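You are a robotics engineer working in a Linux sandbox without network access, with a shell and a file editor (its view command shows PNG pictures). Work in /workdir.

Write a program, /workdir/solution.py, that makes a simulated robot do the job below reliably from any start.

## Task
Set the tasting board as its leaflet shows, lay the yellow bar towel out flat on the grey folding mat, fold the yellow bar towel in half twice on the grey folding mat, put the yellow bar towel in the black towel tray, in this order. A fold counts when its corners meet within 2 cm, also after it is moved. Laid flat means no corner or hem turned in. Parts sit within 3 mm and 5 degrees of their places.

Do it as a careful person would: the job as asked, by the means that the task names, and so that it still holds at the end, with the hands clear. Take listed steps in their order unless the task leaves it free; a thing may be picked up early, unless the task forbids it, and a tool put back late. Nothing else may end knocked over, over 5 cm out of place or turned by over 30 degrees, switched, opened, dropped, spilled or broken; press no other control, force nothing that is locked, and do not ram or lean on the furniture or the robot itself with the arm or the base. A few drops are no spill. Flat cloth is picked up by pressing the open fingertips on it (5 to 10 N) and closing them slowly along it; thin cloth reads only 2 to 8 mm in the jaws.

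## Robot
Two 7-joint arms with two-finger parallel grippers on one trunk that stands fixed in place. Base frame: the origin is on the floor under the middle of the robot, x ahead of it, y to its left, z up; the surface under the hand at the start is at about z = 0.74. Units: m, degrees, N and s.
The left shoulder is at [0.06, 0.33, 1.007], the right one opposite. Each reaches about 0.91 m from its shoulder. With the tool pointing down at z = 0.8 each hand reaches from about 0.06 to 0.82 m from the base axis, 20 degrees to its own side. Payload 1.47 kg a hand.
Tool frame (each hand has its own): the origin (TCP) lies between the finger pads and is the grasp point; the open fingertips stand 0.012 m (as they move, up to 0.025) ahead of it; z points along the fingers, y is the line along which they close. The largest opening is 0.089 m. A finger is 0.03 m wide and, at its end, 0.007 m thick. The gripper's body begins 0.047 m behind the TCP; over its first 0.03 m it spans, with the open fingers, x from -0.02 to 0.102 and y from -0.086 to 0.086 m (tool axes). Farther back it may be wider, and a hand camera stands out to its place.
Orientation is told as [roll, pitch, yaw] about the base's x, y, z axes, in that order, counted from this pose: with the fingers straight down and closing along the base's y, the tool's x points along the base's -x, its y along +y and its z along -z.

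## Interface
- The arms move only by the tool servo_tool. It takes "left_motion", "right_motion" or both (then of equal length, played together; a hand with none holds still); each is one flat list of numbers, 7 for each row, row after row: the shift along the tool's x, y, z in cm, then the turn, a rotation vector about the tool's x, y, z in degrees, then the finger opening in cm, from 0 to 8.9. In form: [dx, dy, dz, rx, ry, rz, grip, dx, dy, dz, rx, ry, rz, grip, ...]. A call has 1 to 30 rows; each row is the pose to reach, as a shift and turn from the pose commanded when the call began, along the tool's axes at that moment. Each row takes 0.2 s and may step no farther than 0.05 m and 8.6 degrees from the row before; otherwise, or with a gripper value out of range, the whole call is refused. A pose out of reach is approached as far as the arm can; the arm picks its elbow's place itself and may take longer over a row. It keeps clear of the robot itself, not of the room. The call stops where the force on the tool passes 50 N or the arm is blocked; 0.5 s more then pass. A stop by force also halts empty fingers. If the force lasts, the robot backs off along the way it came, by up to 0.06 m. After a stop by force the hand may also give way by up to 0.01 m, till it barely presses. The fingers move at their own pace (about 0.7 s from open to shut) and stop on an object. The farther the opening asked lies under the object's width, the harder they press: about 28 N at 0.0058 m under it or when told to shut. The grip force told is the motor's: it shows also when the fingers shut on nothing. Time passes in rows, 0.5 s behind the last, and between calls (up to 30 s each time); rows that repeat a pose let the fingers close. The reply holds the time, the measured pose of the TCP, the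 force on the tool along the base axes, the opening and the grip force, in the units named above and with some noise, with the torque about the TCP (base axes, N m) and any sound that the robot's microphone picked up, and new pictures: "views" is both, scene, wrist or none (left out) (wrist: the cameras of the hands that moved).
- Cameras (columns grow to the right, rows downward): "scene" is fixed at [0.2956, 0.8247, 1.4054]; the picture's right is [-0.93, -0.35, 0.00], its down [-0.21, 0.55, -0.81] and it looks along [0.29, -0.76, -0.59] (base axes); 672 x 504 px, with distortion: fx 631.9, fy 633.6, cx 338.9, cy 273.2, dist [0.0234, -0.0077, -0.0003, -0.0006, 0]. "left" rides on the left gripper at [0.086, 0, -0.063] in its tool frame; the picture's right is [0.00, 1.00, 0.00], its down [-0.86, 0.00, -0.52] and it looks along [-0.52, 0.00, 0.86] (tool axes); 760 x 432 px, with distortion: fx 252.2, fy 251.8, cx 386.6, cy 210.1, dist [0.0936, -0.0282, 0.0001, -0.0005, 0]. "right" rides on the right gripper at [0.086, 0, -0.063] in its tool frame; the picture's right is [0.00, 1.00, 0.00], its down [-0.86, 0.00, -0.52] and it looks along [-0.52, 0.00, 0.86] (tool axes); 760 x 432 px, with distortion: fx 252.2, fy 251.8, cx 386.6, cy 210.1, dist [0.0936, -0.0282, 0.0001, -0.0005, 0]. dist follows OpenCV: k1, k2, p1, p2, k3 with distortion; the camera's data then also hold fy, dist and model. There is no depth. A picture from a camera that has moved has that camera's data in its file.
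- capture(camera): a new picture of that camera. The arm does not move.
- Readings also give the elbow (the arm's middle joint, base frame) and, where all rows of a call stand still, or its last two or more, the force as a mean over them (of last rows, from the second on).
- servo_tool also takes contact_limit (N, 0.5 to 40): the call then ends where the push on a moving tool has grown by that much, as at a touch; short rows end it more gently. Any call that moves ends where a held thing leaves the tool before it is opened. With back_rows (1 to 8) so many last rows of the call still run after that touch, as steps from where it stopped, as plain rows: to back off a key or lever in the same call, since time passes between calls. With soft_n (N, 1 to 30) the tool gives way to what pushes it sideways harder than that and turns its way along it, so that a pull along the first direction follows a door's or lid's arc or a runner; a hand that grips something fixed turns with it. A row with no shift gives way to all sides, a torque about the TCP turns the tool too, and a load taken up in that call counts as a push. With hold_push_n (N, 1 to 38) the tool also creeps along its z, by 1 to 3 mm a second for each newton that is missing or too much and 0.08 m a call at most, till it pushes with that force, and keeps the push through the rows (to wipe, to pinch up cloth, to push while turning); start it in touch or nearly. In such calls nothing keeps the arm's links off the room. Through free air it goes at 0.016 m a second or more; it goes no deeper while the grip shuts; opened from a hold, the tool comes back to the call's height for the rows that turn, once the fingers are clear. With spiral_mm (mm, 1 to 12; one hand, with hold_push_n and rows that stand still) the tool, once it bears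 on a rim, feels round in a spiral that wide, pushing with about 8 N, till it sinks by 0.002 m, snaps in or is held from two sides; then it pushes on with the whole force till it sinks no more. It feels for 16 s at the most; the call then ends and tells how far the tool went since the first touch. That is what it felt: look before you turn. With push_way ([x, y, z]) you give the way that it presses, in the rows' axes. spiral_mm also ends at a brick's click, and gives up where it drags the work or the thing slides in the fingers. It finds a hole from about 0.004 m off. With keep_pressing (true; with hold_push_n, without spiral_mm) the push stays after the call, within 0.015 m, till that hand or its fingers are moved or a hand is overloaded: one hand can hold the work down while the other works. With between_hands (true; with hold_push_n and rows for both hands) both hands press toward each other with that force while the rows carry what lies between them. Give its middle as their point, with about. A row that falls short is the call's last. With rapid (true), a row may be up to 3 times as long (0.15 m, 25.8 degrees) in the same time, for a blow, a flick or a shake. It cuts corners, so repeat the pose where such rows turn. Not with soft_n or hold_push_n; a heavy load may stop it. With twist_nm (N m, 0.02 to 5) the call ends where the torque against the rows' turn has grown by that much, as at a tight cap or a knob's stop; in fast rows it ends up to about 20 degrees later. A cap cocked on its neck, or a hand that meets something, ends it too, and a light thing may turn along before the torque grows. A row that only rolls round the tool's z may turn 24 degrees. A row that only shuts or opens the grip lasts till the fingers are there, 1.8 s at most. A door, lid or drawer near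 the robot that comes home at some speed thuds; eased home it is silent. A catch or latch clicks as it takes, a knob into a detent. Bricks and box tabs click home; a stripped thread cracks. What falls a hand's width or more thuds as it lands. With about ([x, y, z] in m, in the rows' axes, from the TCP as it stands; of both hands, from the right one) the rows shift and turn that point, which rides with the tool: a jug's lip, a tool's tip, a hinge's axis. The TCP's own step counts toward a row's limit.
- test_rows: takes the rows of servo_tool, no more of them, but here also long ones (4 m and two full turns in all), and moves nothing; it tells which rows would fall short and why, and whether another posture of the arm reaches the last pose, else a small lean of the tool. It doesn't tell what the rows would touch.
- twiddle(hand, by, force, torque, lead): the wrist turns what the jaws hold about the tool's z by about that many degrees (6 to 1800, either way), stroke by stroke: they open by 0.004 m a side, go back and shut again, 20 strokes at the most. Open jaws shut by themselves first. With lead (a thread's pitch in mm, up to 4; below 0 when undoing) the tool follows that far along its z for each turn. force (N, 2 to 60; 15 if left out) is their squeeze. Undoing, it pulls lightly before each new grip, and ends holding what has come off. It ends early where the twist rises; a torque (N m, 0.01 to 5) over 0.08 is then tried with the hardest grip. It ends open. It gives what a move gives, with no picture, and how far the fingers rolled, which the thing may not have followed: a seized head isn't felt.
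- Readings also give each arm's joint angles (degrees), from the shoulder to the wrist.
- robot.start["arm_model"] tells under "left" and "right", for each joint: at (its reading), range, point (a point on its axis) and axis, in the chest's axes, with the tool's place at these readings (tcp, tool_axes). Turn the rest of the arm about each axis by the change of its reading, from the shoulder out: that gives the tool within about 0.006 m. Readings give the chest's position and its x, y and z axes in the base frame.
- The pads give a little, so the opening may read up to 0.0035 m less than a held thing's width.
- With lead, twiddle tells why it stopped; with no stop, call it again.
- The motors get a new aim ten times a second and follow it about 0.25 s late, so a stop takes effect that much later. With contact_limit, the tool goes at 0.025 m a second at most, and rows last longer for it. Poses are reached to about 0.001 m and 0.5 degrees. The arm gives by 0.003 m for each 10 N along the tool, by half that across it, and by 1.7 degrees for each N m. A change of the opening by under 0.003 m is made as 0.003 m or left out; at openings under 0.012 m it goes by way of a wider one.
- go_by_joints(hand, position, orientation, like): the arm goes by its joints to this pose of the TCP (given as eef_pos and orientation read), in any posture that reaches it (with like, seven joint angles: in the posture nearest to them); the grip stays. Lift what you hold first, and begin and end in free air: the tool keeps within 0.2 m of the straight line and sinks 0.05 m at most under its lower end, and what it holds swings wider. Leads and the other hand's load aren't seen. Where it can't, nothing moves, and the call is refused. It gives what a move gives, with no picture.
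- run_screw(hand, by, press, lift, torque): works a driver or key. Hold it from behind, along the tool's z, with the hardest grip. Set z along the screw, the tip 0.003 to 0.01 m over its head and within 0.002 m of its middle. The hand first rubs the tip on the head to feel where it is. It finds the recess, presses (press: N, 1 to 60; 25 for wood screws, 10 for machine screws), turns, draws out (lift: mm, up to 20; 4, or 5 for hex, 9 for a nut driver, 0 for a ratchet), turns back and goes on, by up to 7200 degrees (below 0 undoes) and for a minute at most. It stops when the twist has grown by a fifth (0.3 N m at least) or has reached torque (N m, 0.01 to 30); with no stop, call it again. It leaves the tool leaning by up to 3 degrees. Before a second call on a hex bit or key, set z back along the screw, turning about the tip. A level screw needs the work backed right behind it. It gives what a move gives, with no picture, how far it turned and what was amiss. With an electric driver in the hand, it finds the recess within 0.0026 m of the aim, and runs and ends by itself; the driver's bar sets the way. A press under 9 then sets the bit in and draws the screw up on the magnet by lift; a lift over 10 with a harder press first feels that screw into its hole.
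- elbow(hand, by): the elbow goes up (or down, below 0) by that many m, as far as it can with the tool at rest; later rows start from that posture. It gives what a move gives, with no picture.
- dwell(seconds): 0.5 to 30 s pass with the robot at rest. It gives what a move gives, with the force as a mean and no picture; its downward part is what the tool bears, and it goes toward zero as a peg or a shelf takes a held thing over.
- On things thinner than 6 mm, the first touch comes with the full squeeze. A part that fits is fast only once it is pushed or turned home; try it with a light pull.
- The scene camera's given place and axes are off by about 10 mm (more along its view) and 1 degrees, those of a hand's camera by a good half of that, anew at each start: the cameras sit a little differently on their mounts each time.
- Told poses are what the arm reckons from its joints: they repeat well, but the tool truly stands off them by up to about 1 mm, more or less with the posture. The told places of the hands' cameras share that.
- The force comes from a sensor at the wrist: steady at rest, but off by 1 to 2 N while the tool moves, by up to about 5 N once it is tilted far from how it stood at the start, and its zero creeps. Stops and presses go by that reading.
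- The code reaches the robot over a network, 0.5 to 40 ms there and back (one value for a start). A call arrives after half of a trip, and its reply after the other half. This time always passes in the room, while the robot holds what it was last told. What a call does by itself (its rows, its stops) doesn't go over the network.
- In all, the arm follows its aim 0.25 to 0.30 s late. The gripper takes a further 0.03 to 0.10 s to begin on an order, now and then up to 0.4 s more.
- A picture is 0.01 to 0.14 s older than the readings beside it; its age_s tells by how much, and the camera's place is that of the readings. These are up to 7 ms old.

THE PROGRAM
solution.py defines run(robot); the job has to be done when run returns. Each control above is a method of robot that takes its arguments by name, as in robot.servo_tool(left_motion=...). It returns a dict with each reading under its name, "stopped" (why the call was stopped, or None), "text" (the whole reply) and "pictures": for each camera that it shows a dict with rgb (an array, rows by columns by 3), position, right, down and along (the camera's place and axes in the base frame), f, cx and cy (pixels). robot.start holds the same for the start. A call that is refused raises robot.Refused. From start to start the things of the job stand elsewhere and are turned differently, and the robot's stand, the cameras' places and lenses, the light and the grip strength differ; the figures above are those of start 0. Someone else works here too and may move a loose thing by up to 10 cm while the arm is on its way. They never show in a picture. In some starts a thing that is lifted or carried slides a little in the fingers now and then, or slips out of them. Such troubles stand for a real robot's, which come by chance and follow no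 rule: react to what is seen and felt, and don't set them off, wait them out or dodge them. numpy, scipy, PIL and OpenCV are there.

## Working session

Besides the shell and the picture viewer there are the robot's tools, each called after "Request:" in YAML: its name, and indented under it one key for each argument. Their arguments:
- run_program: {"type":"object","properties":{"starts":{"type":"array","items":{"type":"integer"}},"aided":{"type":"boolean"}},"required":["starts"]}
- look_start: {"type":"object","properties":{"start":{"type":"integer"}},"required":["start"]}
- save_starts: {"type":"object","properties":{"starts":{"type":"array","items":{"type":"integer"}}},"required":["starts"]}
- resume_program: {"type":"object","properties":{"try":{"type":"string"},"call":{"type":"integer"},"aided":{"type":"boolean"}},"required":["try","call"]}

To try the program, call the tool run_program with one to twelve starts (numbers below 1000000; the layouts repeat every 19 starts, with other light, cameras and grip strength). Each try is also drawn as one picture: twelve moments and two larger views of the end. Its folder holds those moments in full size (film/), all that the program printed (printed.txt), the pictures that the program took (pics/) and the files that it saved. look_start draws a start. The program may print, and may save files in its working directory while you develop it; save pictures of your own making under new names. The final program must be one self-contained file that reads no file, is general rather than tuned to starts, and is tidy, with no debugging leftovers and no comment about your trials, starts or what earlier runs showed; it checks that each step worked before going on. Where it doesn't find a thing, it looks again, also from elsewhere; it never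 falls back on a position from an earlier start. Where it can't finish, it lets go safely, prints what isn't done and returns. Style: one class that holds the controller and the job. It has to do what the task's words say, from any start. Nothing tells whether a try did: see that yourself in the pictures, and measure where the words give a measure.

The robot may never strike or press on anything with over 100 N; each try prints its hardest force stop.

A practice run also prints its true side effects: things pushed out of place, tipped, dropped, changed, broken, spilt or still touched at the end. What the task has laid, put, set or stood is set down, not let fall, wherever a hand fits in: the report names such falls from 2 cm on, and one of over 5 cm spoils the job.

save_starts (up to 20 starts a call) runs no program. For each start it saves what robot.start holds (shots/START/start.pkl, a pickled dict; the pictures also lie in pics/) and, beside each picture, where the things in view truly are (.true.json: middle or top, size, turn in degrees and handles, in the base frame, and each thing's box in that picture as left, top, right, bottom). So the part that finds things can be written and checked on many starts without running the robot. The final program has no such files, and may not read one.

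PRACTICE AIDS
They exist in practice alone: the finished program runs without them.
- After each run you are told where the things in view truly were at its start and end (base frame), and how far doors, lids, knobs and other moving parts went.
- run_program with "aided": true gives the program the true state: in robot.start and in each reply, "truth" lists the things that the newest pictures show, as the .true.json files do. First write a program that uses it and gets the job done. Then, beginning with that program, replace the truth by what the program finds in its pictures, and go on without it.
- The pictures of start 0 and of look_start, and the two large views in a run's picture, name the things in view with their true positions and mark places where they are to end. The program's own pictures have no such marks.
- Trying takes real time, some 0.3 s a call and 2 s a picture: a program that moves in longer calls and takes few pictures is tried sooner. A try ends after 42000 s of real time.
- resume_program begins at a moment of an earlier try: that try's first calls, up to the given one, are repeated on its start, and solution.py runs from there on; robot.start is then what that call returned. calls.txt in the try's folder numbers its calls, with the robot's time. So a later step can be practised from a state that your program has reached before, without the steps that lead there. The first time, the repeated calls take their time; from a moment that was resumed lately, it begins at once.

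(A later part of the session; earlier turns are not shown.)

```bash
cd /workdir && cat src/00_head.py && wc -l src/*.py && cat src/60_towel.py
```

```text
"""Set the tasting board, then lay out, fold and stow the bar towel.

Everything is found with the hand cameras: rigid things by fitting their shapes to the pictures' edges, and the
towel by its outline and stripes. Lengths are in metres and angles in degrees. A heading is a level direction,
counted from the base's x toward its y.
"""
import contextlib
import itertools

import cv2
import numpy as np
from numpy.linalg import norm
from scipy import ndimage
from scipy.spatial.transform import Rotation

LEFT, RIGHT = 'left', 'right'
HANDS = (LEFT, RIGHT)
SIDE = {LEFT: 1, RIGHT: -1}
SHOULDER = {hand: np.array([0.06, 0.33 * SIDE[hand]]) for hand in HANDS}
TABLE = 0.74
OPEN = 0.089
REACH = 0.705   # How far from its shoulder a hand works on the table.
PLAY = 0.017    # How much wider than a part the fingers open to pass it.
STEPS = 'set the tasting board', 'lay the towel out', 'fold the towel twice', 'put the towel in the tray'


def vec(*values):
    return np.array(values, float)


def unit(heading):
    return vec(np.cos(np.radians(heading)), np.sin(np.radians(heading)))


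def heading(v):
    return float(np.degrees(np.arctan2(v[1], v[0])))


def wrap(angle, period=360):
    return (angle + period / 2) % period - period / 2


def diagonal(corner):
    """The heading from a corner of the towel into the cloth."""
    return corner['long'] + wrap(corner['short'] - corner['long']) / 2


def ramp(x, zero, one):
    return np.clip((x - zero) / (one - zero), 0, 1)


def yellowness(red, green, blue):
    return (1.8 * green - 0.8 * red - blue) / (red + green + 20)


def frame(xy, yaw=0.0, z=TABLE):
    """4 x 4 pose of an upright thing."""
    pose = np.eye(4)
    pose[:3, :3] = Rotation.from_euler('z', yaw, degrees=True).as_matrix()
    pose[:3, 3] = xy[0], xy[1], z
    return pose


def carry(pose, points):
    """Points of a thing in the frame that its pose is given in."""
    return np.asarray(points) @ pose[:3, :3].T + pose[:3, 3]


def clearance(pose, half, xy):
    """How far a place lies outside a rectangle with these half sides."""
    return (abs(carry(np.linalg.inv(pose), (*xy, TABLE))[:2]) - half).max()


def circle(radius, z, x=0.0, y=0.0):
    turn = np.linspace(0, 2 * np.pi, 33)
    return np.stack([x + radius * np.cos(turn), y + radius * np.sin(turn), np.full(33, z)], 1)


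def rectangle(half_x, half_y, z, x=0.0, y=0.0):
    return np.array([(x + i * half_x, y + j * half_y, z)
                     for i, j in ((1, 1), (-1, 1), (-1, -1), (1, -1), (1, 1))])


def block(half_x, half_y, foot, top, x=0.0, y=0.0):
    return np.vstack([rectangle(half_x, half_y, z, x, y)[:4] for z in (foot, top)])


def lathe(*profile, every=1):
    """Points of a round solid, from its (radius, height) profile."""
    return np.vstack([circle(radius, z)[:-1:every] for radius, z in profile])


def aim(xy, z, yaw, lean=(0, 0)):
    """A hand's pose: place, turn about the vertical, and the way (degrees) that the fingers lean."""
    return vec(xy[0], xy[1], z, yaw, *lean)


def matrix(pose):
    """The 4 x 4 tool pose for a hand's pose."""
    turn = Rotation.from_rotvec([pose[5], -pose[4], 0], degrees=True) * Rotation.from_euler('z', pose[3], degrees=True)
    tool = np.eye(4)
    tool[:3, :3], tool[:3, 3] = turn.as_matrix() * (-1, 1, -1), pose[:3]
    return tool


def unmatrix(tool, near):
    """The hand's pose for a 4 x 4 tool pose, with the yaw nearest to the given one."""
    lean = unit(heading(tool[:2, 2])) * np.degrees(np.arccos(np.clip(-tool[2, 2], -1, 1)))
    upright = Rotation.from_rotvec([-lean[1], lean[0], 0], degrees=True).apply(-tool[:3, 0])
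    return aim(tool[:2, 3], tool[2, 3], near + wrap(heading(upright) - near), lean)


REST = {hand: aim((0.3, 0.45 * SIDE[hand]), 1.05, 200 * SIDE[hand]) for hand in HANDS}


def easy_yaw(hand, xy):
    """The middle of the wrist's range over this place; it turns 170 degrees to either side."""
    return heading(vec(*xy[:2]) - SHOULDER[hand]) + 180 * SIDE[hand]


def tip_length(width):
    return float(np.interp(width, *FINGERTIP))


def beside(corner, along, across, up):
    """A point by its distances from a corner of the towel: along the long edge, across, and over the table."""
    return vec(*corner['tip'] + along * unit(corner['long']) + across * unit(corner['short']), TABLE + up)


def tipped(point, yaw, lean, width=0):
    """The hand's pose that has the middle between its fingertips at a point."""
    return aim(point, point[2], yaw, lean) - (*matrix(aim((0, 0), 0, yaw, lean))[:3, 2] * tip_length(width), 0, 0, 0)


def clasping(point, inward, fold, slant):
    """The right hand's pose that holds cloth by its faces, given the ways from the hem inward and to the folded edge.

    The fingers come in from the side of the fold, at a slant of so many degrees.
    """
    cos, sin = unit(slant)
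    x, z = -cos * fold - sin * inward, cos * inward - sin * fold
    tool = np.eye(4)
    tool[:3] = np.c_[x, np.cross(z, x), z, point - z * tip_length(0)]
    return unmatrix(tool, easy_yaw(RIGHT, point))


def hanging(corner, along, across, up, swing, twist=0):
    """The right hand's pose that holds the hems beside an open corner, swung toward the cloth and twisted clockwise."""
    cos, sin = unit(swing)
    short = corner['short'] - twist
    square = short + 90 * np.sign(wrap(corner['long'] - short))
    return clasping(beside(corner, along, across, up), vec(*sin * unit(square), -cos), vec(*unit(short), 0), SLANT)


def stretching(hand, xy):
    """The lean that lets a hand reach a place on the table."""
    out = vec(*xy[:2]) - SHOULDER[hand]
    return unit(heading(out)) * np.interp(norm(out), (0.68, REACH, 0.785, 0.83, 0.865), (0, 3, 20, 32, 44))


def opposite(corner):
    """The other corner at the same end of the folded towel."""
    return {'tip': beside(corner, 0, BREADTH / 2, 0)[:2], 'long': corner['long'], 'short': corner['short'] + 180}


   165 src/00_head.py
   123 src/10_things.py
   144 src/20_arms.py
   263 src/30_see.py
   351 src/40_board.py
   190 src/50_cloth.py
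   359 src/60_towel.py
   334 src/70_fold.py
     4 src/90_run.py
  1933 total

    # ------------------------------------------------------------------ handling cloth

    def holds(self, hand):
        return self.grip[hand] == 0 and self.width(hand) > 0.0008

    def clear_way(self, hand):
        self.travel({other: REST[other] for other in HANDS if other != hand})

    def hover(self, spots, width, clear=0.93):
        """Bring hands over their (place, yaw), at a height for a close look."""
        if not self.travel({hand: aim(xy, 0.86, yaw) for hand, (xy, yaw) in spots.items()}, clear, width):
            raise RuntimeError('a hand does not reach the towel')

    def touch_down(self, spots, width):
        """Set the fingertips of each hand on the cloth at its (place, yaw)."""
        def fingers(hand, up):
            return aim(spots[hand][0], TABLE + tip_length(width) + up, spots[hand][1])

        self.move({hand: [fingers(hand, 0.06), fingers(hand, 0.025)] for hand in spots}, grip=width)
        for hand in spots:
            if norm(self.pose(hand)[:2] - spots[hand][0]) > 0.005 or not self.feel(hand, fingers(hand, -0.01), 2):
                raise RuntimeError('a hand does not reach the towel')

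    def work_fingers(self, outward, widths, **options):
        """Take the fingers through some openings. Toward a hand's heading, only the finger on that side moves."""
        self.play({hand: [(self.shifted(hand, (0, 0) if way is None else (width - widths[0]) / 2 * unit(way)), width)
                          for width in widths] for hand, way in outward.items()}, **options)

    def gather(self, spots, span, force, outward=None):
        """Press the open fingertips on the cloth and close them slowly along it."""
        self.touch_down(spots, span)
        self.work_fingers(dict.fromkeys(spots, outward), (span, *np.linspace(span, 0.013, int(span / 0.007)), 0, 0, 0),
                          hold_push_n=force)
        self.move({hand: [self.shifted(hand, up=0.008)] for hand in spots}, rest=1)
        self.note('gather', [round(self.width(hand) * 1000, 1) for hand in spots])
        return min(map(self.width, spots))

    def pinch(self, hand, edge, inward, yaw, depth, force):
        """Pin the cloth with one fingertip, that deep inside an edge, and sweep the edge up to it with the other."""
        span = depth + 0.01
        return self.gather({hand: (edge + (depth - span / 2) * unit(inward), yaw)}, span, force, inward + 180)

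    def release(self, outward, span=0.05):
        """Open toward each hand's heading, so that the pinched cloth springs flat, and rise."""
        self.work_fingers(outward, (0, *np.linspace(0.013, span, 4), span, span))
        self.move({hand: [self.shifted(hand, up=0.08)] for hand in outward}, pace=0.02)

    def slide(self, hand, xy, shift, force):
        """Press the open fingertips on the towel at a place, and shift it as it lies."""
        spot = {hand: (xy, easy_yaw(hand, xy) + wrap(heading(shift) - easy_yaw(hand, xy), 180))}
        self.clear_way(hand)
        self.hover(spot, 0.06)
        self.touch_down(spot, 0.06)
        self.play(self.steps({hand: [self.told[hand], self.shifted(hand, shift)]}, pace=0.008), hold_push_n=force)
        self.go(hand, self.shifted(hand, up=0.08), pace=0.02)

    def sweep(self, ways, **options):
        """Move hands that hold the towel. If one loses it they go on; False once neither has it."""
        for _ in range(3):
            if self.move(ways, **options) or not any(map(self.holds, ways)):
                break
            lead = next(iter(ways))
            last = np.argmin([norm(pose[:3] - self.told[lead][:3]) for pose in ways[lead]])
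            ways = {hand: way[min(last + 1, len(way) - 1):] for hand, way in ways.items()}
        return any(map(self.holds, ways))

    def let_go(self):
        """Set down whatever the hands hold, and draw them back."""
        for hand in HANDS:
            if self.holds(hand) or (self.held and hand == LEFT):
                low = np.clip(self.told[hand][2], 0.78, 0.87)
                self.go(hand, aim(self.told[hand], low, self.told[hand][3]), pace=0.02)
                self.feel(hand, aim(self.told[hand], 0.76, self.told[hand][3]), 2)
                self.go(hand, grip=0.06, rest=4)
        self.held = None
        self.travel(REST)

    # ------------------------------------------------------------------ laying the towel out

    def board_end(self):
        """How far to the right the board reaches."""
        return carry(self.board, rectangle(0.1275, 0.0525, 0))[:, 1].min()

    def towel_place(self):
        """The middle of the open towel's place on the mat, clear of the board."""
        x, y = self.mat[:2, 3]
        return vec(x, np.clip(self.board_end() - 0.235, y - 0.038, y))

    def make_room(self):
        """Nudge the board to the left if it covers the towel's place on the mat: by under 5 cm, where that will do."""
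        def fingers(past, z):
            end = self.board[:2, 3] - 0.1275 * unit(way)
            return aim(end + (past - 0.02) * unit(way), z, way, 20 * unit(way))

        for _ in range(3):
            lack = self.mat[1, 3] + 0.225 - self.board_end()
            if lack < 0.03:
                return
            way = 90 + wrap(heading(self.board[:2, 0]) - 90, 180)
            self.travel({**REST, LEFT: fingers(-0.03, 0.88)}, grip=0.06)
            there = self.fit_board([self.look(LEFT)], slide=4)
            if there:
                self.go(LEFT, fingers(-0.015, TABLE + 0.0285), pace=0.02)
                self.feel(LEFT, fingers(max(min(lack, 0.044), lack - 0.046), TABLE + 0.0285), 15)
                self.go(LEFT, fingers(-0.015, 0.79), fingers(-0.015, 0.9))
            self.set_board()
            if there and self.board_end() > self.mat[1, 3] + 0.17:
                return
        raise RuntimeError('the board covers the mat')

    def has_room(self, hand, xy, spare=0.0):
        """Whether the hand can pinch at this place, or could once it is shifted by some spare distance."""
        return (0.17 < norm(xy - SHOULDER[hand]) < REACH + spare and xy[0] > self.mat[0, 3] - MAT_TO_EDGE
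                and clearance(self.tray, TRAY_HALF, xy) > max(0.028 - spare, 0)
                and clearance(self.board, (0.14, 0.08), xy) > 0)

    def pair_plan(self, pair):
        """How to lift the towel by two corners, and what that is worth.

        The plan names the hem between them, the hand that goes first, how far it draws the other corner
        into reach, the hand that still falls short if any, and each hand's first and last yaw.
        """
        line = pair[LEFT]['tip'] - pair[RIGHT]['tip']
        swing = wrap(90 - heading(line))
        arms = [np.linspace(SHOULDER[hand], pair[hand]['tip'], 20) for hand in HANDS]
        worth = pair[LEFT]['score'] * pair[RIGHT]['score'] * (1 - abs(swing) / 900) * (abs(swing) < 125)
        worth *= ramp(norm(arms[0][:, None] - arms[1], axis=2).min(), 0.08, 0.14)
        for hem, length, gain in (('long', LENGTH, 3), ('short', BREADTH, 1.2)):
            if all(corner['score'] > 0.4 and abs(wrap(corner[hem] - heading(-SIDE[hand] * line))) < 20
                   for hand, corner in pair.items()):
                worth *= gain if abs(norm(line) - length) < 0.06 else 0.5
        if norm(line) > LENGTH + 0.03 or all(self.was_laid(corner, 0.07) for corner in pair.values()):
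            worth *= 0.5
        hem = 'long' if norm(line) > 0.3 else 'short'
        first, second = sorted(HANDS, key=lambda hand: pair[hand]['tip'][0])
        draws = np.outer(np.arange(0, 0.09 if norm(line) > 0.25 else 0.01, 0.01), SIDE[first] * unit(heading(line)))
        far = norm(pair[second]['tip'] + draws - SHOULDER[second], axis=1)
        draw = draws[np.maximum(far, REACH - 0.004).argmin()]
        short = first if norm(pair[first]['tip'] - SHOULDER[first]) > REACH else second if far.min() > REACH else None
        yaws = {}
        for hand, corner in pair.items():
            easy = easy_yaw(hand, corner['tip'])
            bend = 90 * np.sign(wrap(corner[hem] - diagonal(corner)))
            turn = swing + wrap(-135 * SIDE[hand] - diagonal(corner) - bend - swing)
            last = min(vec(225, 45)[:1 + (hem == 'long')] * SIDE[hand], key=lambda last: abs(last - turn - easy))
            yaws[hand] = last - turn, last
            worth *= (abs(last - turn - easy) < 160) * (0.93 if bend * SIDE[hand] > 0 else 1)
        return {'worth': worth * (0.8 if short else 1), 'pair': pair, 'hem': hem, 'order': (first, second),
                'draw': draw, 'short': short, 'yaws': yaws}

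    def take_corner(self, hand, corner, yaw, slack=0.03):
        """Pinch a corner, after a close look that finds it within some slack of its place."""
        inward = diagonal(corner)
        for depth in (0.036, 0.042):
            self.hover({hand: (corner['tip'] + 0.012 * unit(inward), yaw)}, depth + 0.01, clear=0.93 * (depth < 0.04))
            chart = self.see_close(hand)
            tips = [self.tip(chart, corner['tip'], inward, slack + 0.02)]
            if corner['on top']:
                tips = [seen['tip'] for seen in (*self.corners(chart), corner)
                        if abs(wrap(seen['long'] - corner['long'])) < 30]
            tips = [tip for tip in tips if norm(tip - corner['tip']) < slack]
            self.note('corner', hand, corner['tip'], tips)
            if not tips:
                break
            if self.pinch(hand, tips[0], inward, yaw, depth, 5) > 0.0016:
                return
            self.release({hand: inward + 180})
        raise RuntimeError('a corner of the towel is missed')

    def take_pair(self, plan):
        """Pinch a corner with each hand. The first one makes way for the second, or draws it into reach."""
        pair, (first, second) = plan['pair'], plan['order']
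        line = pair[first]['tip'] - pair[second]['tip']
        away = unit(heading(line))
        self.clear_way(first)
        self.take_corner(first, pair[first], plan['yaws'][first][0])
        taken = self.shifted(first)
        if norm(line) < 0.25:
            self.go(first, aim(taken[:2] + 0.02 * away, 0.78, taken[3], -30 * away))
        else:
            self.go(first, self.shifted(first, plan['draw'], 0.015), pace=0.015)
        try:
            self.take_corner(second, {**pair[second], 'tip': pair[second]['tip'] + plan['draw']},
                             plan['yaws'][second][0], 0.03 + 0.7 * norm(plan['draw']))
        except RuntimeError:
            self.travel({second: REST[second]})
            self.go(first, taken, pace=0.015)
            self.release({first: diagonal(pair[first]) + 180})
            raise

    def tauten(self, hang, gap):
        """Draw the hands apart till the hem between them pulls. Returns the gap at which it is just slack."""
        def pull():
            return (self.reading['right_force'][1] - self.reading['left_force'][1]) / 2

        slack = pull()
        while gap < LENGTH + 0.03 and all(map(self.holds, HANDS)) and pull() - slack < 0.7:
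            gap += 0.006
            self.move({hand: [hang(hand, gap)] for hand in HANDS}, rest=2)
        self.note('taut', gap, pull() - slack)
        return gap - 0.002 - 0.002 * np.clip(pull() - slack, 0, 4)

    def spread(self, yaws, hem):
        """Lift the towel by what the hands hold till it hangs free, and draw it down flat toward the robot."""
        def station(hand, gap, share):
            """A hand's pose on the slope, from 1 at its top to 0 at its end."""
            x, y = self.towel_place()
            if hem == 'long':
                drop, lean, end = 0.255, 28, (x - 0.11, y)
            else:
                drop, lean, end = 0.38, 60, (max(0.28, x - 0.15), min(y + 0.05, -0.13))
            back, up, lean = (np.interp(share, (0, 0.1, 0.8, 0.95, 1), values) for values in (
                (0, 0.03, drop - 0.025, drop + 0.06, drop + 0.06),
                (0.008, 0.025, drop - 0.035, drop + 0.01, drop + 0.03),
                (0, 0, 0.9 * lean, lean, lean)))
            inward = 12 * (hem == 'short') * min(1, 5 * up)
            return aim(vec(*end) + (back, SIDE[hand] * gap / 2), 0.766 + up, yaws[hand], (lean, -SIDE[hand] * inward))

        def lift(hand, share, rise):
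            start, end = self.told[hand], station(hand, gap, 1)
            pose = start + (end - start) * (share, share, rise, share, rise, share)
            if len(yaws) == 2:
                line = self.told[LEFT][:2] - self.told[RIGHT][:2]
                way = heading(line) + share * wrap(90 - heading(line))
                turned = unit(way) * (norm(line) + share * (gap - norm(line)))
                pose[:2] += SIDE[hand] / 2 * (turned - (1 - share) * line - share * vec(0, gap))
            return pose

        gap = 0.2 if hem == 'short' else min(norm(self.told[LEFT][:2] - self.told[RIGHT][:2]), 0.35)
        course = (0, 0.2), (0.15, 0.65), (0.4, 0.85), (0.7, 0.95), (1, 1)
        if not self.sweep({hand: [lift(hand, *knot) for knot in course] for hand in yaws}, pace=0.03, rest=4):
            return
        if all(map(self.holds, HANDS)):
            gap = self.tauten(lambda hand, gap: station(hand, gap, 1), gap)
            hem = 'long' if gap > 0.32 else 'short'
        slopes = {hand: [station(hand, gap, share) for share in (1, 0.95, 0.8, 0.1, 0)] for hand in yaws}
        if self.sweep(slopes, pace=0.03):
            self.release({hand: 135 * SIDE[hand] for hand in yaws if self.holds(hand)})

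    def inside(self, chart, hand):
        """The places well inside the outline that a hand can work at: those with room around them, if there are any."""
        depth = ndimage.distance_transform_edt(chart['cloth']) * CELL
        places = [place for place in self.places(depth > min(0.035, 0.7 * depth.max()))[::10]
                  if norm(place - SHOULDER[hand]) < REACH and abs(clearance(self.tray, TRAY_HALF, place)) > 0.045]
        return [place for place in places if self.has_room(hand, place)] or places

    def shove(self, chart, hand, tip, way, distance):
        """Slide the towel as it lies along a heading, with the fingers just ahead of a corner."""
        shift = distance * unit(way)
        xy = min(self.inside(chart, hand), key=lambda place: norm(place - tip - 0.06 * unit(way)), default=None)
        if xy is None:
            return self.fetch(chart)
        self.slide(hand, xy, shift, 6)
        self.laid_corners = [corner + shift for corner in self.laid_corners]

    def fetch(self, chart):
        """Pick the towel up anywhere with one hand, and draw it out on the mat."""
        hand = LEFT if chart['middle'][1] > 0 else RIGHT
        places = self.inside(chart, hand)
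        if not len(places):
            raise RuntimeError('the towel is out of reach')
        spot = {hand: (places[self.dice.integers(len(places))], 225 * SIDE[hand])}
        self.clear_way(hand)
        self.hover(spot, 0.05)
        self.gather(spot, 0.05, 6)
        self.spread({hand: 225 * SIDE[hand]}, 'short')

    def stroke(self, corner, under):
        """Smooth a curled corner outward with shut fingers. One that curls under is first rolled inward."""
        def fingers(depth, up):
            return tipped(vec(*corner['tip'] + depth * unit(inward), TABLE + up), yaw, -lean * unit(inward))

        inward = diagonal(corner)
        hand = LEFT if corner['tip'][1] > self.mat[1, 3] else RIGHT
        lean = 15 * ramp(norm(corner['tip'] - SHOULDER[hand]), 0.24, 0.2)
        yaw = easy_yaw(hand, corner['tip']) + wrap(inward + 90 - easy_yaw(hand, corner['tip']), 180)
        self.travel({**REST, hand: fingers(0.004 if under else 0.045, 0.06)}, grip=0)
        if under:
            self.go(hand, fingers(0.004, 0.02), pace=0.02)
            self.feel(hand, fingers(0.025, -0.008), 2)
            up = self.told[hand][2] - fingers(0, 0)[2]
            way = [fingers(0.035, up), fingers(0.012 - corner['blunt'], up)]
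            self.play(self.steps({hand: way}, pace=0.005), hold_push_n=3)
        else:
            self.go(hand, fingers(0.045, 0.006), pace=0.02)
            self.go(hand, fingers(0.002, 0.006), pace=0.006)
            self.feel(hand, fingers(0.002, -0.01), 5)
        self.go(hand, self.shifted(hand, up=0.06), pace=0.02)

    def unfurl(self, chart, corner):
        """Slide the near hem over the table's edge and back, which opens a corner of it that is folded under."""
        xy = vec(corner['tip'][0] + 0.7 * corner['blunt'] + 0.07, chart['middle'][1])
        brink = vec(self.mat[0, 3] - MAT_TO_EDGE + 0.045, self.towel_place()[1])
        self.slide(RIGHT, xy, brink - xy, 4)
        self.slide(RIGHT, brink + (0.08, 0), vec(1.4 * corner['blunt'] + 0.08, 0), 4)

    def lies_open(self, chart, slack):
        """Whether the whole towel lies along the mat and on it."""
        beyond = max(clearance(self.mat, MAT_HALF, corner['tip']) for corner in self.quad(chart))
        return abs(self.misfit(chart, BREADTH, LENGTH)).max() < slack and beyond < 0.012

    def open_further(self, chart, chance):
        """Take one step toward the open towel; chance is how much the choice of corners is left to the dice."""
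        corners = self.likely_corners(chart)
        self.note('corners', [(c['tip'], round(float(c['score']), 2)) for c in corners[:6]])
        pairs = [dict(zip(HANDS, two)) for two in itertools.permutations(corners, 2)]
        plans = [self.pair_plan(pair) for pair in pairs
                 if all(self.has_room(hand, corner['tip'], 0.07) for hand, corner in pair.items())]
        plan = max(plans, key=lambda plan: plan['worth'] * (1 - chance * self.dice.random()), default={'worth': 0})
        if plan['worth'] < 0.05:
            self.note('fetch')
            return self.fetch(chart)
        self.note('pair', {k: v for k, v in plan.items() if k != 'pair'}, [c['tip'] for c in plan['pair'].values()])
        for hand, corner in plan['pair'].items():
            tip, back = corner['tip'], SHOULDER[hand] - corner['tip']
            if hand == plan['short']:
                return self.shove(chart, hand, tip, heading(back), norm(back) - REACH + 0.015)
            if clearance(self.tray, TRAY_HALF, tip) < 0.028:
                return self.shove(chart, hand, tip, heading(tip - self.tray[:2, 3]), 0.03)
        self.take_pair(plan)
        self.spread({hand: plan['yaws'][hand][1] for hand in HANDS}, plan['hem'])
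        self.laid_corners = [self.told[hand][:2] for hand in HANDS if plan['pair'][hand]['score'] > 0.6]

    def lay_out(self):
        """Lay the towel out flat on the mat and return its chart.

        A pinched corner stays curled, which hardly shows from above if it stands up,
        so those on the right are always stroked.
        """
        strokes, slid = 0, False
        for turn in itertools.count():
            chart = self.see_towel(self.towel_place() + (0.12, 0.03))
            if self.board_end() < self.mat[1, 3] + 0.17:
                self.make_room()
            corners = self.quad(chart)
            curled = {i: corner for i, corner in enumerate(corners)
                      if corner['blunt'] > (0.0035, 0.006, 0.012)[strokes] or i > 1 and not strokes}
            flap = max(corners[0], corners[3], key=lambda corner: corner['blunt'])
            stuck = not slid and flap['blunt'] > (np.inf, 0.014, 0.0065)[strokes]
            self.note('flat?', 'blunt', vec(*[c['blunt'] for c in self.quad(chart)]) * 1000, 'misfit', self.misfit(chart, BREADTH, LENGTH) * 1000)
            if self.lies_open(chart, 0.018) and not (curled or stuck):
                return chart
            if turn == 14:
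                raise RuntimeError('the towel does not lie flat')
            try:
                if self.lies_open(chart, 0.045) and stuck:
                    slid = True
                    self.unfurl(chart, flap)
                elif self.lies_open(chart, 0.045) and curled and strokes < 2:
                    strokes += 1
                    for i, corner in curled.items():
                        self.stroke(corner, (i == 0) == (strokes == 1))
                else:
                    strokes, slid = 0, False
                    self.open_further(chart, 0.8 * ramp(turn, 3, 8))
            except RuntimeError as error:
                self.note('mishap', error)
                self.let_go()
```

```bash
cd /workdir && sed -n 238,285p src/70_fold.py; cat src/20_arms.py; grep -n "TRAY\|NIP\|TRAIL" src/10_things.py; cat tmp/ed.py
```

```text
        self.sweep({LEFT: poses}, pace=0.012, rest=2)
        self.note('towed', way, self.width(LEFT) * 1000)
        return way

    def stow(self, chart):
        """Draw the folded towel round behind the board and over the rim into the tray. False if it comes undone."""
        way = 90
        for tries in itertools.count():
            middle, size, turn = cv2.minAreaRect(chart['rim'].astype(np.float32))
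            self.note('in tray', 'size', np.sort(size) * 1000, chart['area'] * 1e4)
            if min(size) > BREADTH / 2 + 0.033 or not -0.017 < max(size) - LENGTH / 2 < 0.027:
                return False
            self.find_tray()
            if max(clearance(self.tray, TRAY_HALF, place) for place in chart['rim']) < 0:
                return True
            if tries == 5:
                raise RuntimeError('the towel is not in the tray')
            way += wrap(turn + 90 * (size[1] > size[0]) - way, 180)
            hem = middle + max(size) / 2 * unit(way)
            try:
                if self.tray[1, 3] - middle[1] < 0.04:
                    self.slide(LEFT, vec(*middle), self.tray[:2, 3] - middle, 4)
                else:
                    self.take_hems(hem, way)
                    way = self.tow(way, self.course(hem - NIP * unit(way)))
                    self.set_hems(way)
                    middle = self.told[LEFT][:2] - 0.06 * unit(way)
            except RuntimeError as error:
                self.note('mishap', error)
                self.let_go()
            chart = self.see_towel(vec(*middle), 0.012)

    def course(self, start):
        """The (x, y, height) knots that lead the hand from a place round the board's end and along the tray."""
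        along = unit(90 + wrap(heading(self.tray[:2, 1]) - 90, 180))
        lane = [(*self.tray[:2, 3] + (0.005, 0) + mark * along, up) for mark, up in (
            (-0.25, 0.03), (-0.19, 0.06), (-0.1, 0.06), (-0.02, 0.035), (0.118 - NIP, 0.02))]
        ahead = [knot for knot in lane[:-1] if knot[1] > start[1] + 0.03] + lane[-1:]
        if start[0] < lane[0][0] - 0.08:
            ahead.insert(0, (lane[0][0] - 0.07, min(start[1] + 0.03, self.board_end() - 0.12), 0.02))
        return ahead

    # ------------------------------------------------------------------ the job

    def fold(self, step, chart, before, after):
        """Fold the towel from one size to another. Returns its chart then, or None if it has to be laid out anew.

        Halves that do not meet make the outline wider by half as much.
class Job:
    """The arms' controller, the eyes and the steps of the job. A step that fails raises RuntimeError."""

    def __init__(self, robot):
        self.robot = robot
        self.reading = robot.start
        self.grip = {hand: self.width(hand) for hand in HANDS}
        self.told = {hand: unmatrix(self.tool(hand), self.wrist_yaw(hand)) for hand in HANDS}
        self.mount = {hand: np.zeros(6) for hand in HANDS}
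        self.greys = {hand: [] for hand in HANDS}
        self.dice = np.random.default_rng(0)
        self.board = self.mat = self.tray = None
        self.parts = {}
        self.held = None
        self.laid_corners = []
        self.undone = STEPS

    # ------------------------------------------------------------------ arms

    def tool(self, hand):
        tool = np.eye(4)
        turn = Rotation.from_euler('xyz', self.reading[hand + '_orientation'], degrees=True)
        tool[:3, :3], tool[:3, 3] = turn.as_matrix() * (-1, 1, -1), self.reading[hand + '_eef_pos']
        return tool

    def wrist_yaw(self, hand):
        """Roughly the hand's yaw, counted through whole turns as the last joint stands."""
        return easy_yaw(hand, self.reading[hand + '_eef_pos']) + SIDE[hand] * self.reading[hand + '_joint angles'][6]

    def pose(self, hand):
        return unmatrix(self.tool(hand), self.told[hand][3])

    def shifted(self, hand, xy=(0, 0), up=0.0):
        return self.told[hand] + (*xy, up, 0, 0, 0)

    def width(self, hand):
        return self.reading[hand + '_width']

    @staticmethod
    def rows(origin, steps):
        """The controller's rows for (pose, opening) steps."""
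        rows = []
        for pose, width in steps:
            step = np.linalg.inv(matrix(origin)) @ matrix(pose)
            turn = Rotation.from_matrix(step[:3, :3]).as_rotvec(degrees=True)
            rows += [*step[:3, 3] * 100, *turn, np.clip(width * 100, 0, 8.9)]
        return [float(number) for number in rows]

    def play(self, steps, **options):
        """Run each hand's steps, all hands together. Returns whether they ran to their end."""
        for first in range(0, min(map(len, steps.values())), 30):
            batch = {hand: steps[hand][first:first + 30] for hand in steps}
            motions = {hand + '_motion': self.rows(self.told[hand], batch[hand]) for hand in steps}
            try:
                self.reading = self.robot.servo_tool(**motions, **options)
            except self.robot.Refused as error:
                raise RuntimeError('a move is refused') from error
            ended = self.reading['stopped'] or 'out of reach' in self.reading['text']
            for hand in steps:
                goal, self.grip[hand] = batch[hand][-1]
                self.told[hand][3] = min((pose for pose, _ in batch[hand][::-1]),
                                         key=lambda pose: norm(matrix(pose) - self.tool(hand)))[3]
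                error = self.pose(hand) - goal
                self.told[hand] = goal + error * (1 if ended or options or norm(error[:3]) > 0.003 else 0.3)
            if ended:
                return False
        return True

    def steps(self, ways, pace=0.04, rest=0, ease=True):
        """Even steps from where the hands are through their waypoints, which they pass together."""
        knots = {hand: np.array([self.told[hand], *way]) for hand, way in ways.items()}
        legs = np.diff(list(knots.values()), axis=1)
        cost = np.maximum(norm(legs[..., :3], axis=2) / pace, norm(legs[..., 3:], axis=2) / 7.5).max(0) + 1e-6
        marks = np.r_[0, np.cumsum(cost)]
        speed = np.ones(int(np.ceil(marks[-1])))
        if ease and len(speed) > 1:
            speed = np.r_[0.25, 0.6, speed[2:], 0.75, 0.45, 0.15]
        times = np.r_[np.cumsum(speed) / speed.sum(), np.ones(rest)] * marks[-1]
        return {hand: [(pose, self.grip[hand]) for pose in np.stack([np.interp(times, marks, k) for k in way.T], 1)]
                for hand, way in knots.items()}

    def move(self, ways, pace=0.04, rest=0, grip=None):
        """Take the hands through their waypoints, pace metres a row, and rest for some rows. True if they got there."""
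        if grip is not None:
            self.grip.update(dict.fromkeys(ways, grip))
        return self.play(self.steps(ways, pace, rest))

    def go(self, hand, *way, **options):
        return self.move({hand: way or [self.told[hand]]}, **options)

    def feel(self, hand, pose, force, pace=0.004):
        """Go toward a pose until something is touched. Returns whether it was."""
        self.play(self.steps({hand: [pose]}, pace, ease=False), contact_limit=force)
        return bool(self.reading['stopped'])

    def reaches(self, hand, *way):
        """Whether the hand can follow this way from where it is."""
        steps = self.steps({hand: way}, ease=False)[hand]
        steps = steps[::-1][::len(steps) // 30 + 1][::-1]
        reply = self.robot.test_rows(**{hand + '_motion': self.rows(self.told[hand], steps)})
        return 'would fall short' not in reply['text']

    def travel(self, goals, clear=0.93, grip=None):
        """Rise to a height that is clear of everything, cross over, and come down on the goals.

        An arm that has become twisted is straightened if its hand ends empty and high over the table.
        """
        def high(hand, pose):
            far = norm(pose[:2] - SHOULDER[hand]) > 0.66
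            return pose if pose[2] >= clear else aim(pose, clear, pose[3], pose[4:] * far)

        ways = {hand: [high(hand, self.told[hand]), high(hand, goal), goal] for hand, goal in goals.items()}
        through = self.move(ways, rest=1, grip=grip)
        if self.reading['stopped']:
            return False
        for hand, goal in goals.items():
            if not through and (norm(self.pose(hand) - goal) > 8 or norm(self.pose(hand)[:3] - goal[:3]) > 0.02):
                self.untangle(hand, goal[3])
                self.go(hand, high(hand, goal), goal, rest=1)
            twisted = abs(self.reading[hand + '_joint angles'][2]) > 20
            if twisted and self.pose(hand)[2] > 1 and not (self.held or self.holds(hand)):
                self.unwind(hand, goal)
        return through or all(norm(self.pose(hand)[:3] - goal[:3]) < 0.005 for hand, goal in goals.items())

    def untangle(self, hand, yaw):
        """Draw a hand toward its shoulder, and give its arm an easy posture there."""
        xy = SHOULDER[hand] + 0.42 * unit(heading(self.told[hand][:2] - SHOULDER[hand]))
        near = 0.8 * self.told[hand][:2] + 0.2 * xy
        self.go(hand, aim(near, max(self.told[hand][2], 0.9), self.told[hand][3]), aim(xy, 1.02, self.told[hand][3]))
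        if self.pose(hand)[2] > 0.95:
            self.unwind(hand, aim(xy, 1.02, easy_yaw(hand, xy) + np.clip(yaw - easy_yaw(hand, xy), -150, 150)))

    def unwind(self, hand, pose):
        """Go by the joints to a pose in free air, in the posture that has the elbow on top."""
        way = heading(pose[:2] - SHOULDER[hand])
        like = vec(-way * SIDE[hand], -17, 0, 120, 0, 75, (pose[3] - easy_yaw(hand, pose)) * SIDE[hand])
        turn = Rotation.from_matrix(matrix(pose)[:3, :3] * (-1, 1, -1)).as_euler('xyz', degrees=True)
        try:
            self.reading = self.robot.go_by_joints(hand=hand, position=pose[:3].tolist(), orientation=turn.tolist(),
                                                   like=like.tolist())
        except self.robot.Refused:
            return
        self.told[hand] = unmatrix(self.tool(hand), self.wrist_yaw(hand))

22:MAT_HALF, TRAY_HALF = (0.17, 0.245), (0.1, 0.135)
30:TRAY = {
31:    'solids': [], 'lines': [rectangle(*TRAY_HALF, 0.025)], 'step': 0.01, 'turns': range(-90, 90, 4),
105:TRAIL = 0.09            # The folded towel follows the hand like a trailer of this length.
106:NIP = 0.045             # How far inside its hems the folded towel is pinned, so that all layers can buckle.
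import glob
def rep(a,b):
    hits=[f for f in glob.glob('/workdir/src/*.py') if a in open(f).read()]
    assert len(hits)==1 and open(hits[0]).read().count(a)==1,(hits,a)
    s=open(hits[0]).read(); open(hits[0],'w').write(s.replace(a,b))
def between(a,b,new):
    "replace from a up to (not including) b"
    hits=[f for f in glob.glob('/workdir/src/*.py') if a in open(f).read()]; assert len(hits)==1,(hits,a)
    s=open(hits[0]).read(); i=s.index(a); k=s.index(b,i+1) if b else len(s); open(hits[0],'w').write(s[:i]+new+s[k:])
```

```bash
cd /workdir && cat src/50_cloth.py; cat tmp/cs.py; cat runs/181*/printed.txt | tail -20
```

```text
    # ------------------------------------------------------------------ seeing the towel

    def chart(self, view, height=0.003):
        """The towel as a view shows it, seen from above: maps of cloth, stripe and what is shown, and its outline."""
        def blur(image, size):
            return cv2.GaussianBlur(image.astype(np.float32), (0, 0), size / CELL)

        things = self.others() + [({'solids': [block(0.13, 0.055, 0, 0.024)]}, self.board)]
        shown = self.level(view, view['free'] & ~self.shadow(view, things, 0), TOWEL_AREA, height, CELL) > 0.99
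        x, y = (np.arange(*span, CELL) - middle for span, middle in zip(TOWEL_AREA, self.mat[:2, 3]))
        on_table = np.outer(x > -MAT_HALF[0], y < MAT_TO_END)
        red, green, blue = cv2.split(self.level(view, view['image'], TOWEL_AREA, height, CELL))
        brightest = np.percentile(view['image'], 99.5, (0, 1))
        glare = np.minimum(red / brightest[0], green / brightest[1]) > np.maximum(blue / brightest[2] - 0.03, 0.9)
        glare &= shown & on_table
        tint = blur(yellowness(red, green, blue), 0.001) * (red > 0.8 * green) * shown
        deepest = np.maximum(ndimage.maximum_filter(blur(tint, 0.003), 21), np.where(glare, 0.06, 0.11))
        yellow = ramp(tint / deepest, 0.25, 0.75)
        core = ndimage.binary_opening(yellow > np.where(glare, 0.3, 0.9), iterations=2)
        near = blur(core, 0.008)
        light = np.minimum(*(colour * near / (blur(colour * core, 0.008) + 1e-3) for colour in (red, green)))
        stripe = ramp(light, 0.8, 0.96) * (1 - yellow) * (near > 0.03) * shown
        labels, count = ndimage.label(ndimage.binary_closing((yellow + stripe > 0.5) | glare, iterations=2))
        inside = ndimage.binary_erosion(labels, iterations=3) & (stripe > 0.8)
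        worth = on_table * np.where(y < -MAT_HALF[1], 0.1, 1) * CELL ** 2   # In glare, other cloth looks much the same.
        sizes = np.minimum(*(ndimage.sum(part * worth, labels, range(1, count + 1)) for part in (core, 6 * inside)))
        if not count or sizes.max() < 0.002:
            return None
        cloth = ndimage.binary_fill_holes(labels == sizes.argmax() + 1)
        rim, clear = cloth & ~ndimage.binary_erosion(cloth), ndimage.binary_erosion(shown, iterations=2)
        return {'cloth': cloth, 'stripe': np.float32(stripe * cloth), 'area': cloth.sum() * CELL ** 2,
                'rim': self.places(rim), 'free rim': self.places(rim & clear), 'middle': self.places(cloth).mean(0),
                'whole': clear[rim].mean() > 0.97}

    @staticmethod
    def places(mask):
        return np.argwhere(mask) * CELL + np.array(TOWEL_AREA)[:, 0]

    def read(self, chart, layer, points):
        """The values of a chart's layer at places on the table."""
        return self.sample(chart[layer], ((points - np.array(TOWEL_AREA)[:, 0]) / CELL)[..., ::-1])

    def corners(self, chart):
        """The towel's own corners that lie open, told from folds by how the stripes end; the surest first.

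        Each has its tip, the headings of its long and short hem, and a score.
        """
        def mean(layer, start, end, offsets):
            return np.max([self.read(chart, layer, ends[:, None] + np.linspace((start, v), (end, v), 7) @ axes).mean(1)
                           for v in offsets], 0)

        stripe = cv2.GaussianBlur(chart['stripe'], (0, 0), 1.5)
        slope = (cv2.Sobel(stripe, -1, 0, 1) + 1j * cv2.Sobel(stripe, -1, 1, 0)) ** 2
        grain = np.degrees(np.angle(-ndimage.gaussian_filter(slope, 4)))[stripe > 0.7] / 2
        longs = np.tile(np.r_[grain, grain + 180], 2)
        shorts = longs + np.repeat((90, -90), len(longs) // 2)
        axes = np.stack([unit(longs).T, unit(shorts).T], 1)
        ends = np.tile(self.places(stripe > 0.7), (4, 1)) - 0.022 * axes[:, 0]
        if not len(ends):
            return []
        scores = np.prod([ramp(mean(layer, *lines), wrong, right) for layer, wrong, right, *lines in CORNER], 0)
        beyond = mean('cloth', -0.016, -0.008, [0, 0.02]), mean('cloth', 0.005, 0.05, [-0.032])
        scores *= 1 - 0.7 * abs(beyond[0] - beyond[1])
        corners = []
        while scores.max() > 0.2:
            i = scores.argmax()
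            near = norm(ends - ends[i], axis=1) < 0.03
            alike = near & (scores > 0.8 * scores[i]) & ((axes * axes[i]).sum((1, 2)) > 1.8)
            tip = ends[alike].mean(0) - 0.0145 * axes[i, 1]
            on_top = min(beyond[0][i], beyond[1][i]) > 0.5
            corners.append({'tip': tip if on_top else self.tip(chart, tip, (longs[i] + shorts[i]) / 2, 0.025),
                            'long': longs[i], 'short': shorts[i], 'score': scores[i], 'on top': on_top})
            scores[near] = 0
        return corners

    @staticmethod
    def tip(chart, near, inward, radius):
        """The point of the outline near a place that stands out farthest against a heading."""
        rim = chart['rim'][norm(chart['rim'] - near, axis=1) < radius]
        if not len(rim):
            return near
        depth = rim @ unit(inward)
        return rim[depth < depth.min() + 0.002].mean(0) - 0.002 * unit(inward)

    @staticmethod
    def edge(chart, near, inward, rim='free rim'):
        """Where the outline crosses a heading within 3 cm of a place."""
        depth, aside = ((chart[rim] - near) @ unit(way) for way in (inward, inward + 90))
        depth = depth[(abs(depth) < 0.03) & (abs(aside) < 0.015)]
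        if len(depth) < 4:
            raise RuntimeError('the towel is not where it was')
        return near + (np.median(depth) - CELL / 2) * unit(inward)

    def end(self, chart, corner, inset):
        """The point of the short edge at a corner that lies that far from the long hem."""
        along = 0.03 * unit(corner['long'])
        hem = self.edge(chart, corner['tip'] + along, corner['short'])
        return self.edge(chart, hem - along + inset * unit(corner['short']), corner['long'], 'rim')

    def peak(self, chart, inward):
        """The outline's foremost point against a heading, as a corner, with how much blunter than square it is."""
        tip = self.tip(chart, chart['middle'], inward, 1)
        depth, aside = ((chart['rim'] - tip) @ unit(way) for way in (inward, inward + 90))
        blunt = max(np.ptp(aside[depth < 0.01]) / 2 - 0.01, np.ptp(aside[depth < 0.02]) / 2 - 0.024)
        return {'tip': tip, 'long': inward + 45, 'short': inward - 45, 'blunt': blunt,
                'score': ramp(blunt, 0.06, 0), 'on top': False}

    def quad(self, chart):
        """The four corners of the outline: near left, far left, far right, near right."""
        turn = wrap(cv2.minAreaRect(chart['rim'].astype(np.float32))[2], 90)
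        corners = [self.peak(chart, turn + inward) for inward in (-45, -135, 135, 45)]
        for i, corner in enumerate(corners):
            sides = sorted((corners[k]['tip'] - corner['tip'] for k in (i - 1, i - 3)), key=norm)
            corner.update(short=heading(sides[0]), long=heading(sides[1]), score=max(corner['score'], 0.6))
        return corners

    def was_laid(self, corner, slack):
        """Whether a hand has last let go of a corner near this one."""
        return any(norm(corner['tip'] - tip) < slack for tip in self.laid_corners)

    def likely_corners(self, chart):
        """The corners that show as such, and the points of the outline, which may be corners that are rolled up."""
        if min(abs(self.misfit(chart, *sides)).max() for sides in ((BREADTH, LENGTH), (LENGTH, BREADTH))) < 0.05:
            return self.quad(chart)
        corners = [{**corner, 'score': corner['score'] ** (4 if corner['on top'] else 0.6)}
                   for corner in self.corners(chart)]
        corners = [corner for corner in corners if corner['score'] > 0.66]
        for peak in sorted((self.peak(chart, inward) for inward in range(0, 360, 10)), key=lambda peak: peak['blunt']):
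            if all(norm(peak['tip'] - corner['tip']) > 0.05 for corner in corners):
                peak['score'] *= 0.9 if self.was_laid(peak, 0.045) else 0.4
                corners += [peak, {**peak, 'long': peak['short'], 'short': peak['long']}]
        return corners

    def misfit(self, chart, breadth, length):
        """How far the outline's sides and area are from those of a rectangle that lies across the robot's front."""
        tips = np.array([corner['tip'] for corner in self.quad(chart)])
        sides = norm(tips - np.roll(tips, -1, 0), axis=1)
        bulge = (chart['area'] - cv2.contourArea(tips.astype(np.float32))) / length
        return np.r_[sides - (breadth, length, breadth, length), bulge]

    def see_close(self, hand, height=0.003):
        """Chart what the hand's camera shows of the towel."""
        chart = self.chart(self.look(hand), height)
        if chart is None:
            raise RuntimeError('the towel is not where it was')
        return chart

    def look_down(self, hand, xy, height=1.1):
        """A view from above of a place, with the other hand out of the way."""
        offset = xy - (0.1, 0) - SHOULDER[hand]
        over = aim(SHOULDER[hand] + offset * min(1, 0.68 / norm(offset)), height, 180 * SIDE[hand], (25, 0))
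        self.travel({**REST, hand: over}, grip=OPEN)
        return self.look(hand)

    def see_towel(self, near, height=0.003):
        """Chart the whole towel. It is looked for near a place first, then all over the table."""
        for place in (near, *(self.mat[:2, 3] + shift for shift in ((0.2, 0), (0, 0), (0.15, -0.25), (0.15, 0.3)))):
            for _ in range(3):
                view = self.look_down(RIGHT if place[1] < 0.1 else LEFT, place)
                if not self.fit_board([view], slide=4):
                    self.note('board moved?')
                    self.survey([])
                chart = self.chart(view, height)
                if chart is None:
                    break
                if chart['whole'] or norm(chart['middle'] - place) < 0.03:
                    return chart
                place = chart['middle']
        raise RuntimeError('cannot find the towel')

    def find_tray(self):
        """Find the tray: where it was last or beyond the board, else all around there."""
        near = self.board[:2, 3] + (0.2, 0.05) if self.tray is None else self.tray[:2, 3]
        for shift in ((0, 0), (0, 0.12), (0, -0.12), (-0.1, 0.25), (0.1, -0.25)):
            pose = self.find_flat([self.look_down(LEFT, near + shift)], TRAY, 0.3)
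            if pose is not None:
                self.tray = pose
                return
        raise RuntimeError('cannot find the tray')

    def calibrate_right(self):
        """Fit the right hand's camera to the board and the mat, as the left one has found them."""
        views = []
        for *shift, yaw, lean in ((0.1, 0.06, -90, 0), (0.08, -0.05, -180, 20),
                                  (0.12, 0.14, -180, 25), (0.1, -0.08, -270, 0)):
            self.travel({**REST, RIGHT: aim(self.mat[:2, 3] + shift, 1.07, yaw, (lean, 0))}, grip=OPEN)
            views.append(self.look(RIGHT))
        lines = [carry(pose, line) for shape, pose in ((BOARD, self.board), (MAT, self.mat)) for line in shape['lines']]
        self.calibrate(views, {'solids': [], 'step': 0.006, 'lines': lines}, np.eye(4), np.zeros(6))
import glob,re,json,sys,numpy as np
np.set_printoptions(precision=1,suppress=True,linewidth=200)
def mx(e): return int(np.linalg.norm(e[:,None]-e,axis=2).max())
for d in sorted(sum((glob.glob('runs/%s*'%p) for p in sys.argv[1:]),[])):
    L=open(d+'/log.txt').read().split('\n')
    def C(k):
        while not re.search(r'(\[\[.*\]\])',L[k]): k-=1
        return np.array(json.loads(re.search(r'(\[\[.*\]\])',L[k]).group(1)))
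    s=int(d.split('start')[1]); cl=[]
    for i,l in enumerate(L):
        if ' lifter ' in l: cl=[]; h=C(i)
        if ' clasp ' in l: cl.append(l.split()[2])
        if ' overhang ' in l:
            c=C(i); f=next((k for k in range(i,len(L)) if 'FOLD' in L[k]),None)
            if f is None: continue
            e=C(f); nips=[x.split()[2] for x in L[f:] if ' nip ' in x]; z=C(len(L)-1)
            print(d[5:8],s,'L%2d'%(s%19),'h %d %d'%(np.linalg.norm(h[0]-h[1]),np.linalg.norm(h[2]-h[3])),'cl',cl,'z',c[:2,2],'oh',l.split('overhang')[1],'A,B,D-C',*[(e[k]-e[2])[:2] for k in (0,1,3)],'max',mx(e),'nip',nips,'end',mx(z),*[(z[k]-z[2])[:2] for k in (0,1,3)])
```

```bash
cd /workdir && python tmp/cs.py 17 | awk '{print}' | sed 's/A,B,D-C.*max/max/' | cut -c1-170; cat tmp/nips.py; python tmp/nips.py 17 2>&1 | tail -50
```

```text
import pickle,glob,numpy as np,sys,re
for d in sorted(sum((glob.glob('runs/%s*'%p) for p in sys.argv[1:]),[])):
    L=open(d+'/log.txt').read().split('\n')
    for k,l in enumerate(L):
        if ' nip ' in l and ' look ' in L[k-1]:
            i0=int(L[k-1].split()[0][1:]); out=[]
            for i in range(i0+3,i0+12):
                f=glob.glob(d+'/rec/%04d*'%i)
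                if not f: break
                n,kw,o=pickle.load(open(f[0],'rb'))
                if n=='servo_tool':
                    if o['left_width']>.03: break
                    out.append('%.1f/%.0f'%(o['left_width']*1000,o['left_grasp_force']))
            print(d[5:],int(d.split('start')[1])%19,*out)
173_start496 2 14.0/4 8.4/17 7.6/19 7.6/19 7.2/18 7.2/17 6.8/17
174_start460 4 11.5/1 5.9/13 5.2/25 4.8/25 4.8/25 4.8/25 4.8/25
Traceback (most recent call last):
  File "/workdir/tmp/nips.py", line 3, in <module>
    L=open(d+'/log.txt').read().split('\n')
      ~~~~^^^^^^^^^^^^^^
FileNotFoundError: [Errno 2] No such file or directory: 'runs/175_start503/log.txt'Traceback (most recent call last):
  File "/workdir/tmp/cs.py", line 5, in <module>
    L=open(d+'/log.txt').read().split('\n')
      ~~~~^^^^^^^^^^^^^^
FileNotFoundError: [Errno 2] No such file or directory: 'runs/175_start503/log.txt'
```

```bash
cd /workdir && python tmp/cs.py 179 | sed 's/A,B,D-C.*max/max/' | cut -c1-170;  python tmp/nips.py 176 179 2>&1 | tail -50
```

```text
179 478 L 3 h 11 12 cl ['2.4'] z [958 953] oh  [18.5 33.5] max 15 nip ['7.2'] end 9 [-2  4] [-4  4] [ 1 -1]
179 480 L 5 h 12 10 cl ['2.8'] z [946 941] oh  [ 8.5 20. ] max 10 nip ['8.0', '7.6'] end 9 [4 1] [4 0] [-1 -2]
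179 481 L 6 h 11 11 cl ['2.9'] z [953 937] oh  [15.5 27.5] max 19 nip ['8.4', '7.7'] end 17 [0 1] [ -2 -14] [ 0 -2]
179 489 L14 h 12 11 cl ['2.9'] z [953 949] oh  [18.  28.5] max 17 nip ['7.2'] end 11 [-4  0] [-4 -1] [1 1]
179 490 L15 h 15 6 cl ['2.4'] z [945 941] oh  [ 5.5 20. ] max 9 nip ['8.0', '7.6'] end 12 [0 2] [ 0 -6] [-4 -5]
179 491 L16 h 14 2 cl ['2.8'] z [960 951] oh  [18. 34.] max 10 nip ['8.0', '8.0', '7.6'] end 8 [5 3] [3 3] [ 0 -1]
179 499 L 5 h 13 14 cl ['2.7'] z [946 944] oh  [ 4. 21.] max 10 nip ['8.2', '7.5'] end 10 [2 2] [0 2] [ 1 -3]
179 500 L 6 h 10 8 cl ['2.3'] z [958 949] oh  [19. 35.] max 16 nip ['7.6'] end 11 [6 5] [-1  3] [-1 -2]
179 513 L 0 h 10 9 cl ['3.3'] z [953 950] oh  [17.  31.5] max 11 nip ['7.2'] end 29 [-3  5] [-5  3] [-22 -16]
179 514 L 1 h 13 11 cl ['2.8'] z [947 945] oh  [17. 28.] max 21 nip ['8.0', '7.7'] end 13 [0 5] [-4  4] [-3 -3]
179 518 L 5 h 13 11 cl ['2.9'] z [945 940] oh  [ 6. 18.] max 8 nip ['8.1', '7.2'] end 10 [3 1] [-1  2] [-4 -2]
179 521 L 8 h 13 7 cl ['2.4'] z [956 955] oh  [18. 34.] max 20 nip ['10.8', '4.0'] end 20 [ 0 14] [-2 10] [-8 -5]
176_start478 3 11.2/4 7.2/15 7.2/15 6.8/14 6.8/13 6.8/13
176_start480 5 13.6/4 8.0/28 8.0/15 7.6/24 7.6/24 7.1/23 7.1/23 6.9/22
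176_start492 17 14.0/5 8.1/18 7.6/24 7.6/24 7.3/23 6.7/22 6.7/22
176_start501 7 14.5/5 7.6/15 7.6/16 7.3/14 7.3/14 6.9/13
176_start513 0 14.7/4 8.1/12 7.2/17 7.2/17 6.9/15 6.9/15 6.9/15 6.3/15
176_start514 1 12.9/2 8.0/16 8.0/12 8.0/14 8.0/14 7.7/12 7.3/12 7.3/11
176_start516 3 11.5/2 8.0/25 8.0/16 7.5/20 7.5/20 7.3/19 7.3/19 6.7/18
176_start517 4 14.0/2 8.2/20 7.4/16 7.4/16 7.0/14 7.0/14 7.0/14 6.6/14
176_start518 5 11.3/4 5.2/28 4.9/28 4.9/28 4.9/28 4.9/28
176_start519 6 12.0/4 8.4/23 8.4/15 7.6/19 7.6/20 7.2/18 7.2/18 7.2/17 7.2/17
176_start520 7 12.1/3 7.9/22 7.9/20 8.5/13 8.5/13 7.6/12 7.6/12 7.6/11
176_start521 8 14.4/4 12.0/27 12.4/26 11.6/28 11.6/28 3.2/4 3.2/5 3.2/4
179_start478 3 13.2/0 7.2/23 7.2/22 6.8/21 6.8/21 6.4/21
179_start480 5 11.6/1 8.0/20 7.6/16 7.6/16 7.1/15 7.1/15 7.1/15
179_start481 6 13.2/3 8.4/24 7.7/17 7.7/16 7.2/15 6.7/14 6.7/15 6.7/15
179_start489 14 12.7/3 7.2/23 6.8/22 6.8/21 6.4/21 6.4/20
179_start490 15 12.8/4 8.0/20 7.6/18 7.6/17 7.2/16 7.2/16 7.2/16
179_start491 16 10.8/2 8.0/20 8.0/13 7.6/16 7.6/16 7.1/16 6.9/14 6.9/14
179_start499 5 14.3/0 8.2/18 7.5/24 7.5/23 7.1/22 7.1/22 6.8/22
179_start500 6 12.1/2 7.6/18 7.6/18 6.8/16 6.8/16 6.8/15 6.8/16
179_start513 0 14.4/4 7.2/8 6.0/5 5.7/5 6.0/5 6.0/5 6.0/5
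179_start514 1 13.6/3 8.0/20 7.7/15 7.7/15 7.3/14 7.3/14 7.3/13
179_start518 5 11.6/5 8.1/18 7.2/19 7.2/19 6.7/18 6.7/18 6.4/17
179_start521 8 14.4/4 10.8/28 4.0/28 4.0/28 4.0/28 4.0/28 3.6/28
```

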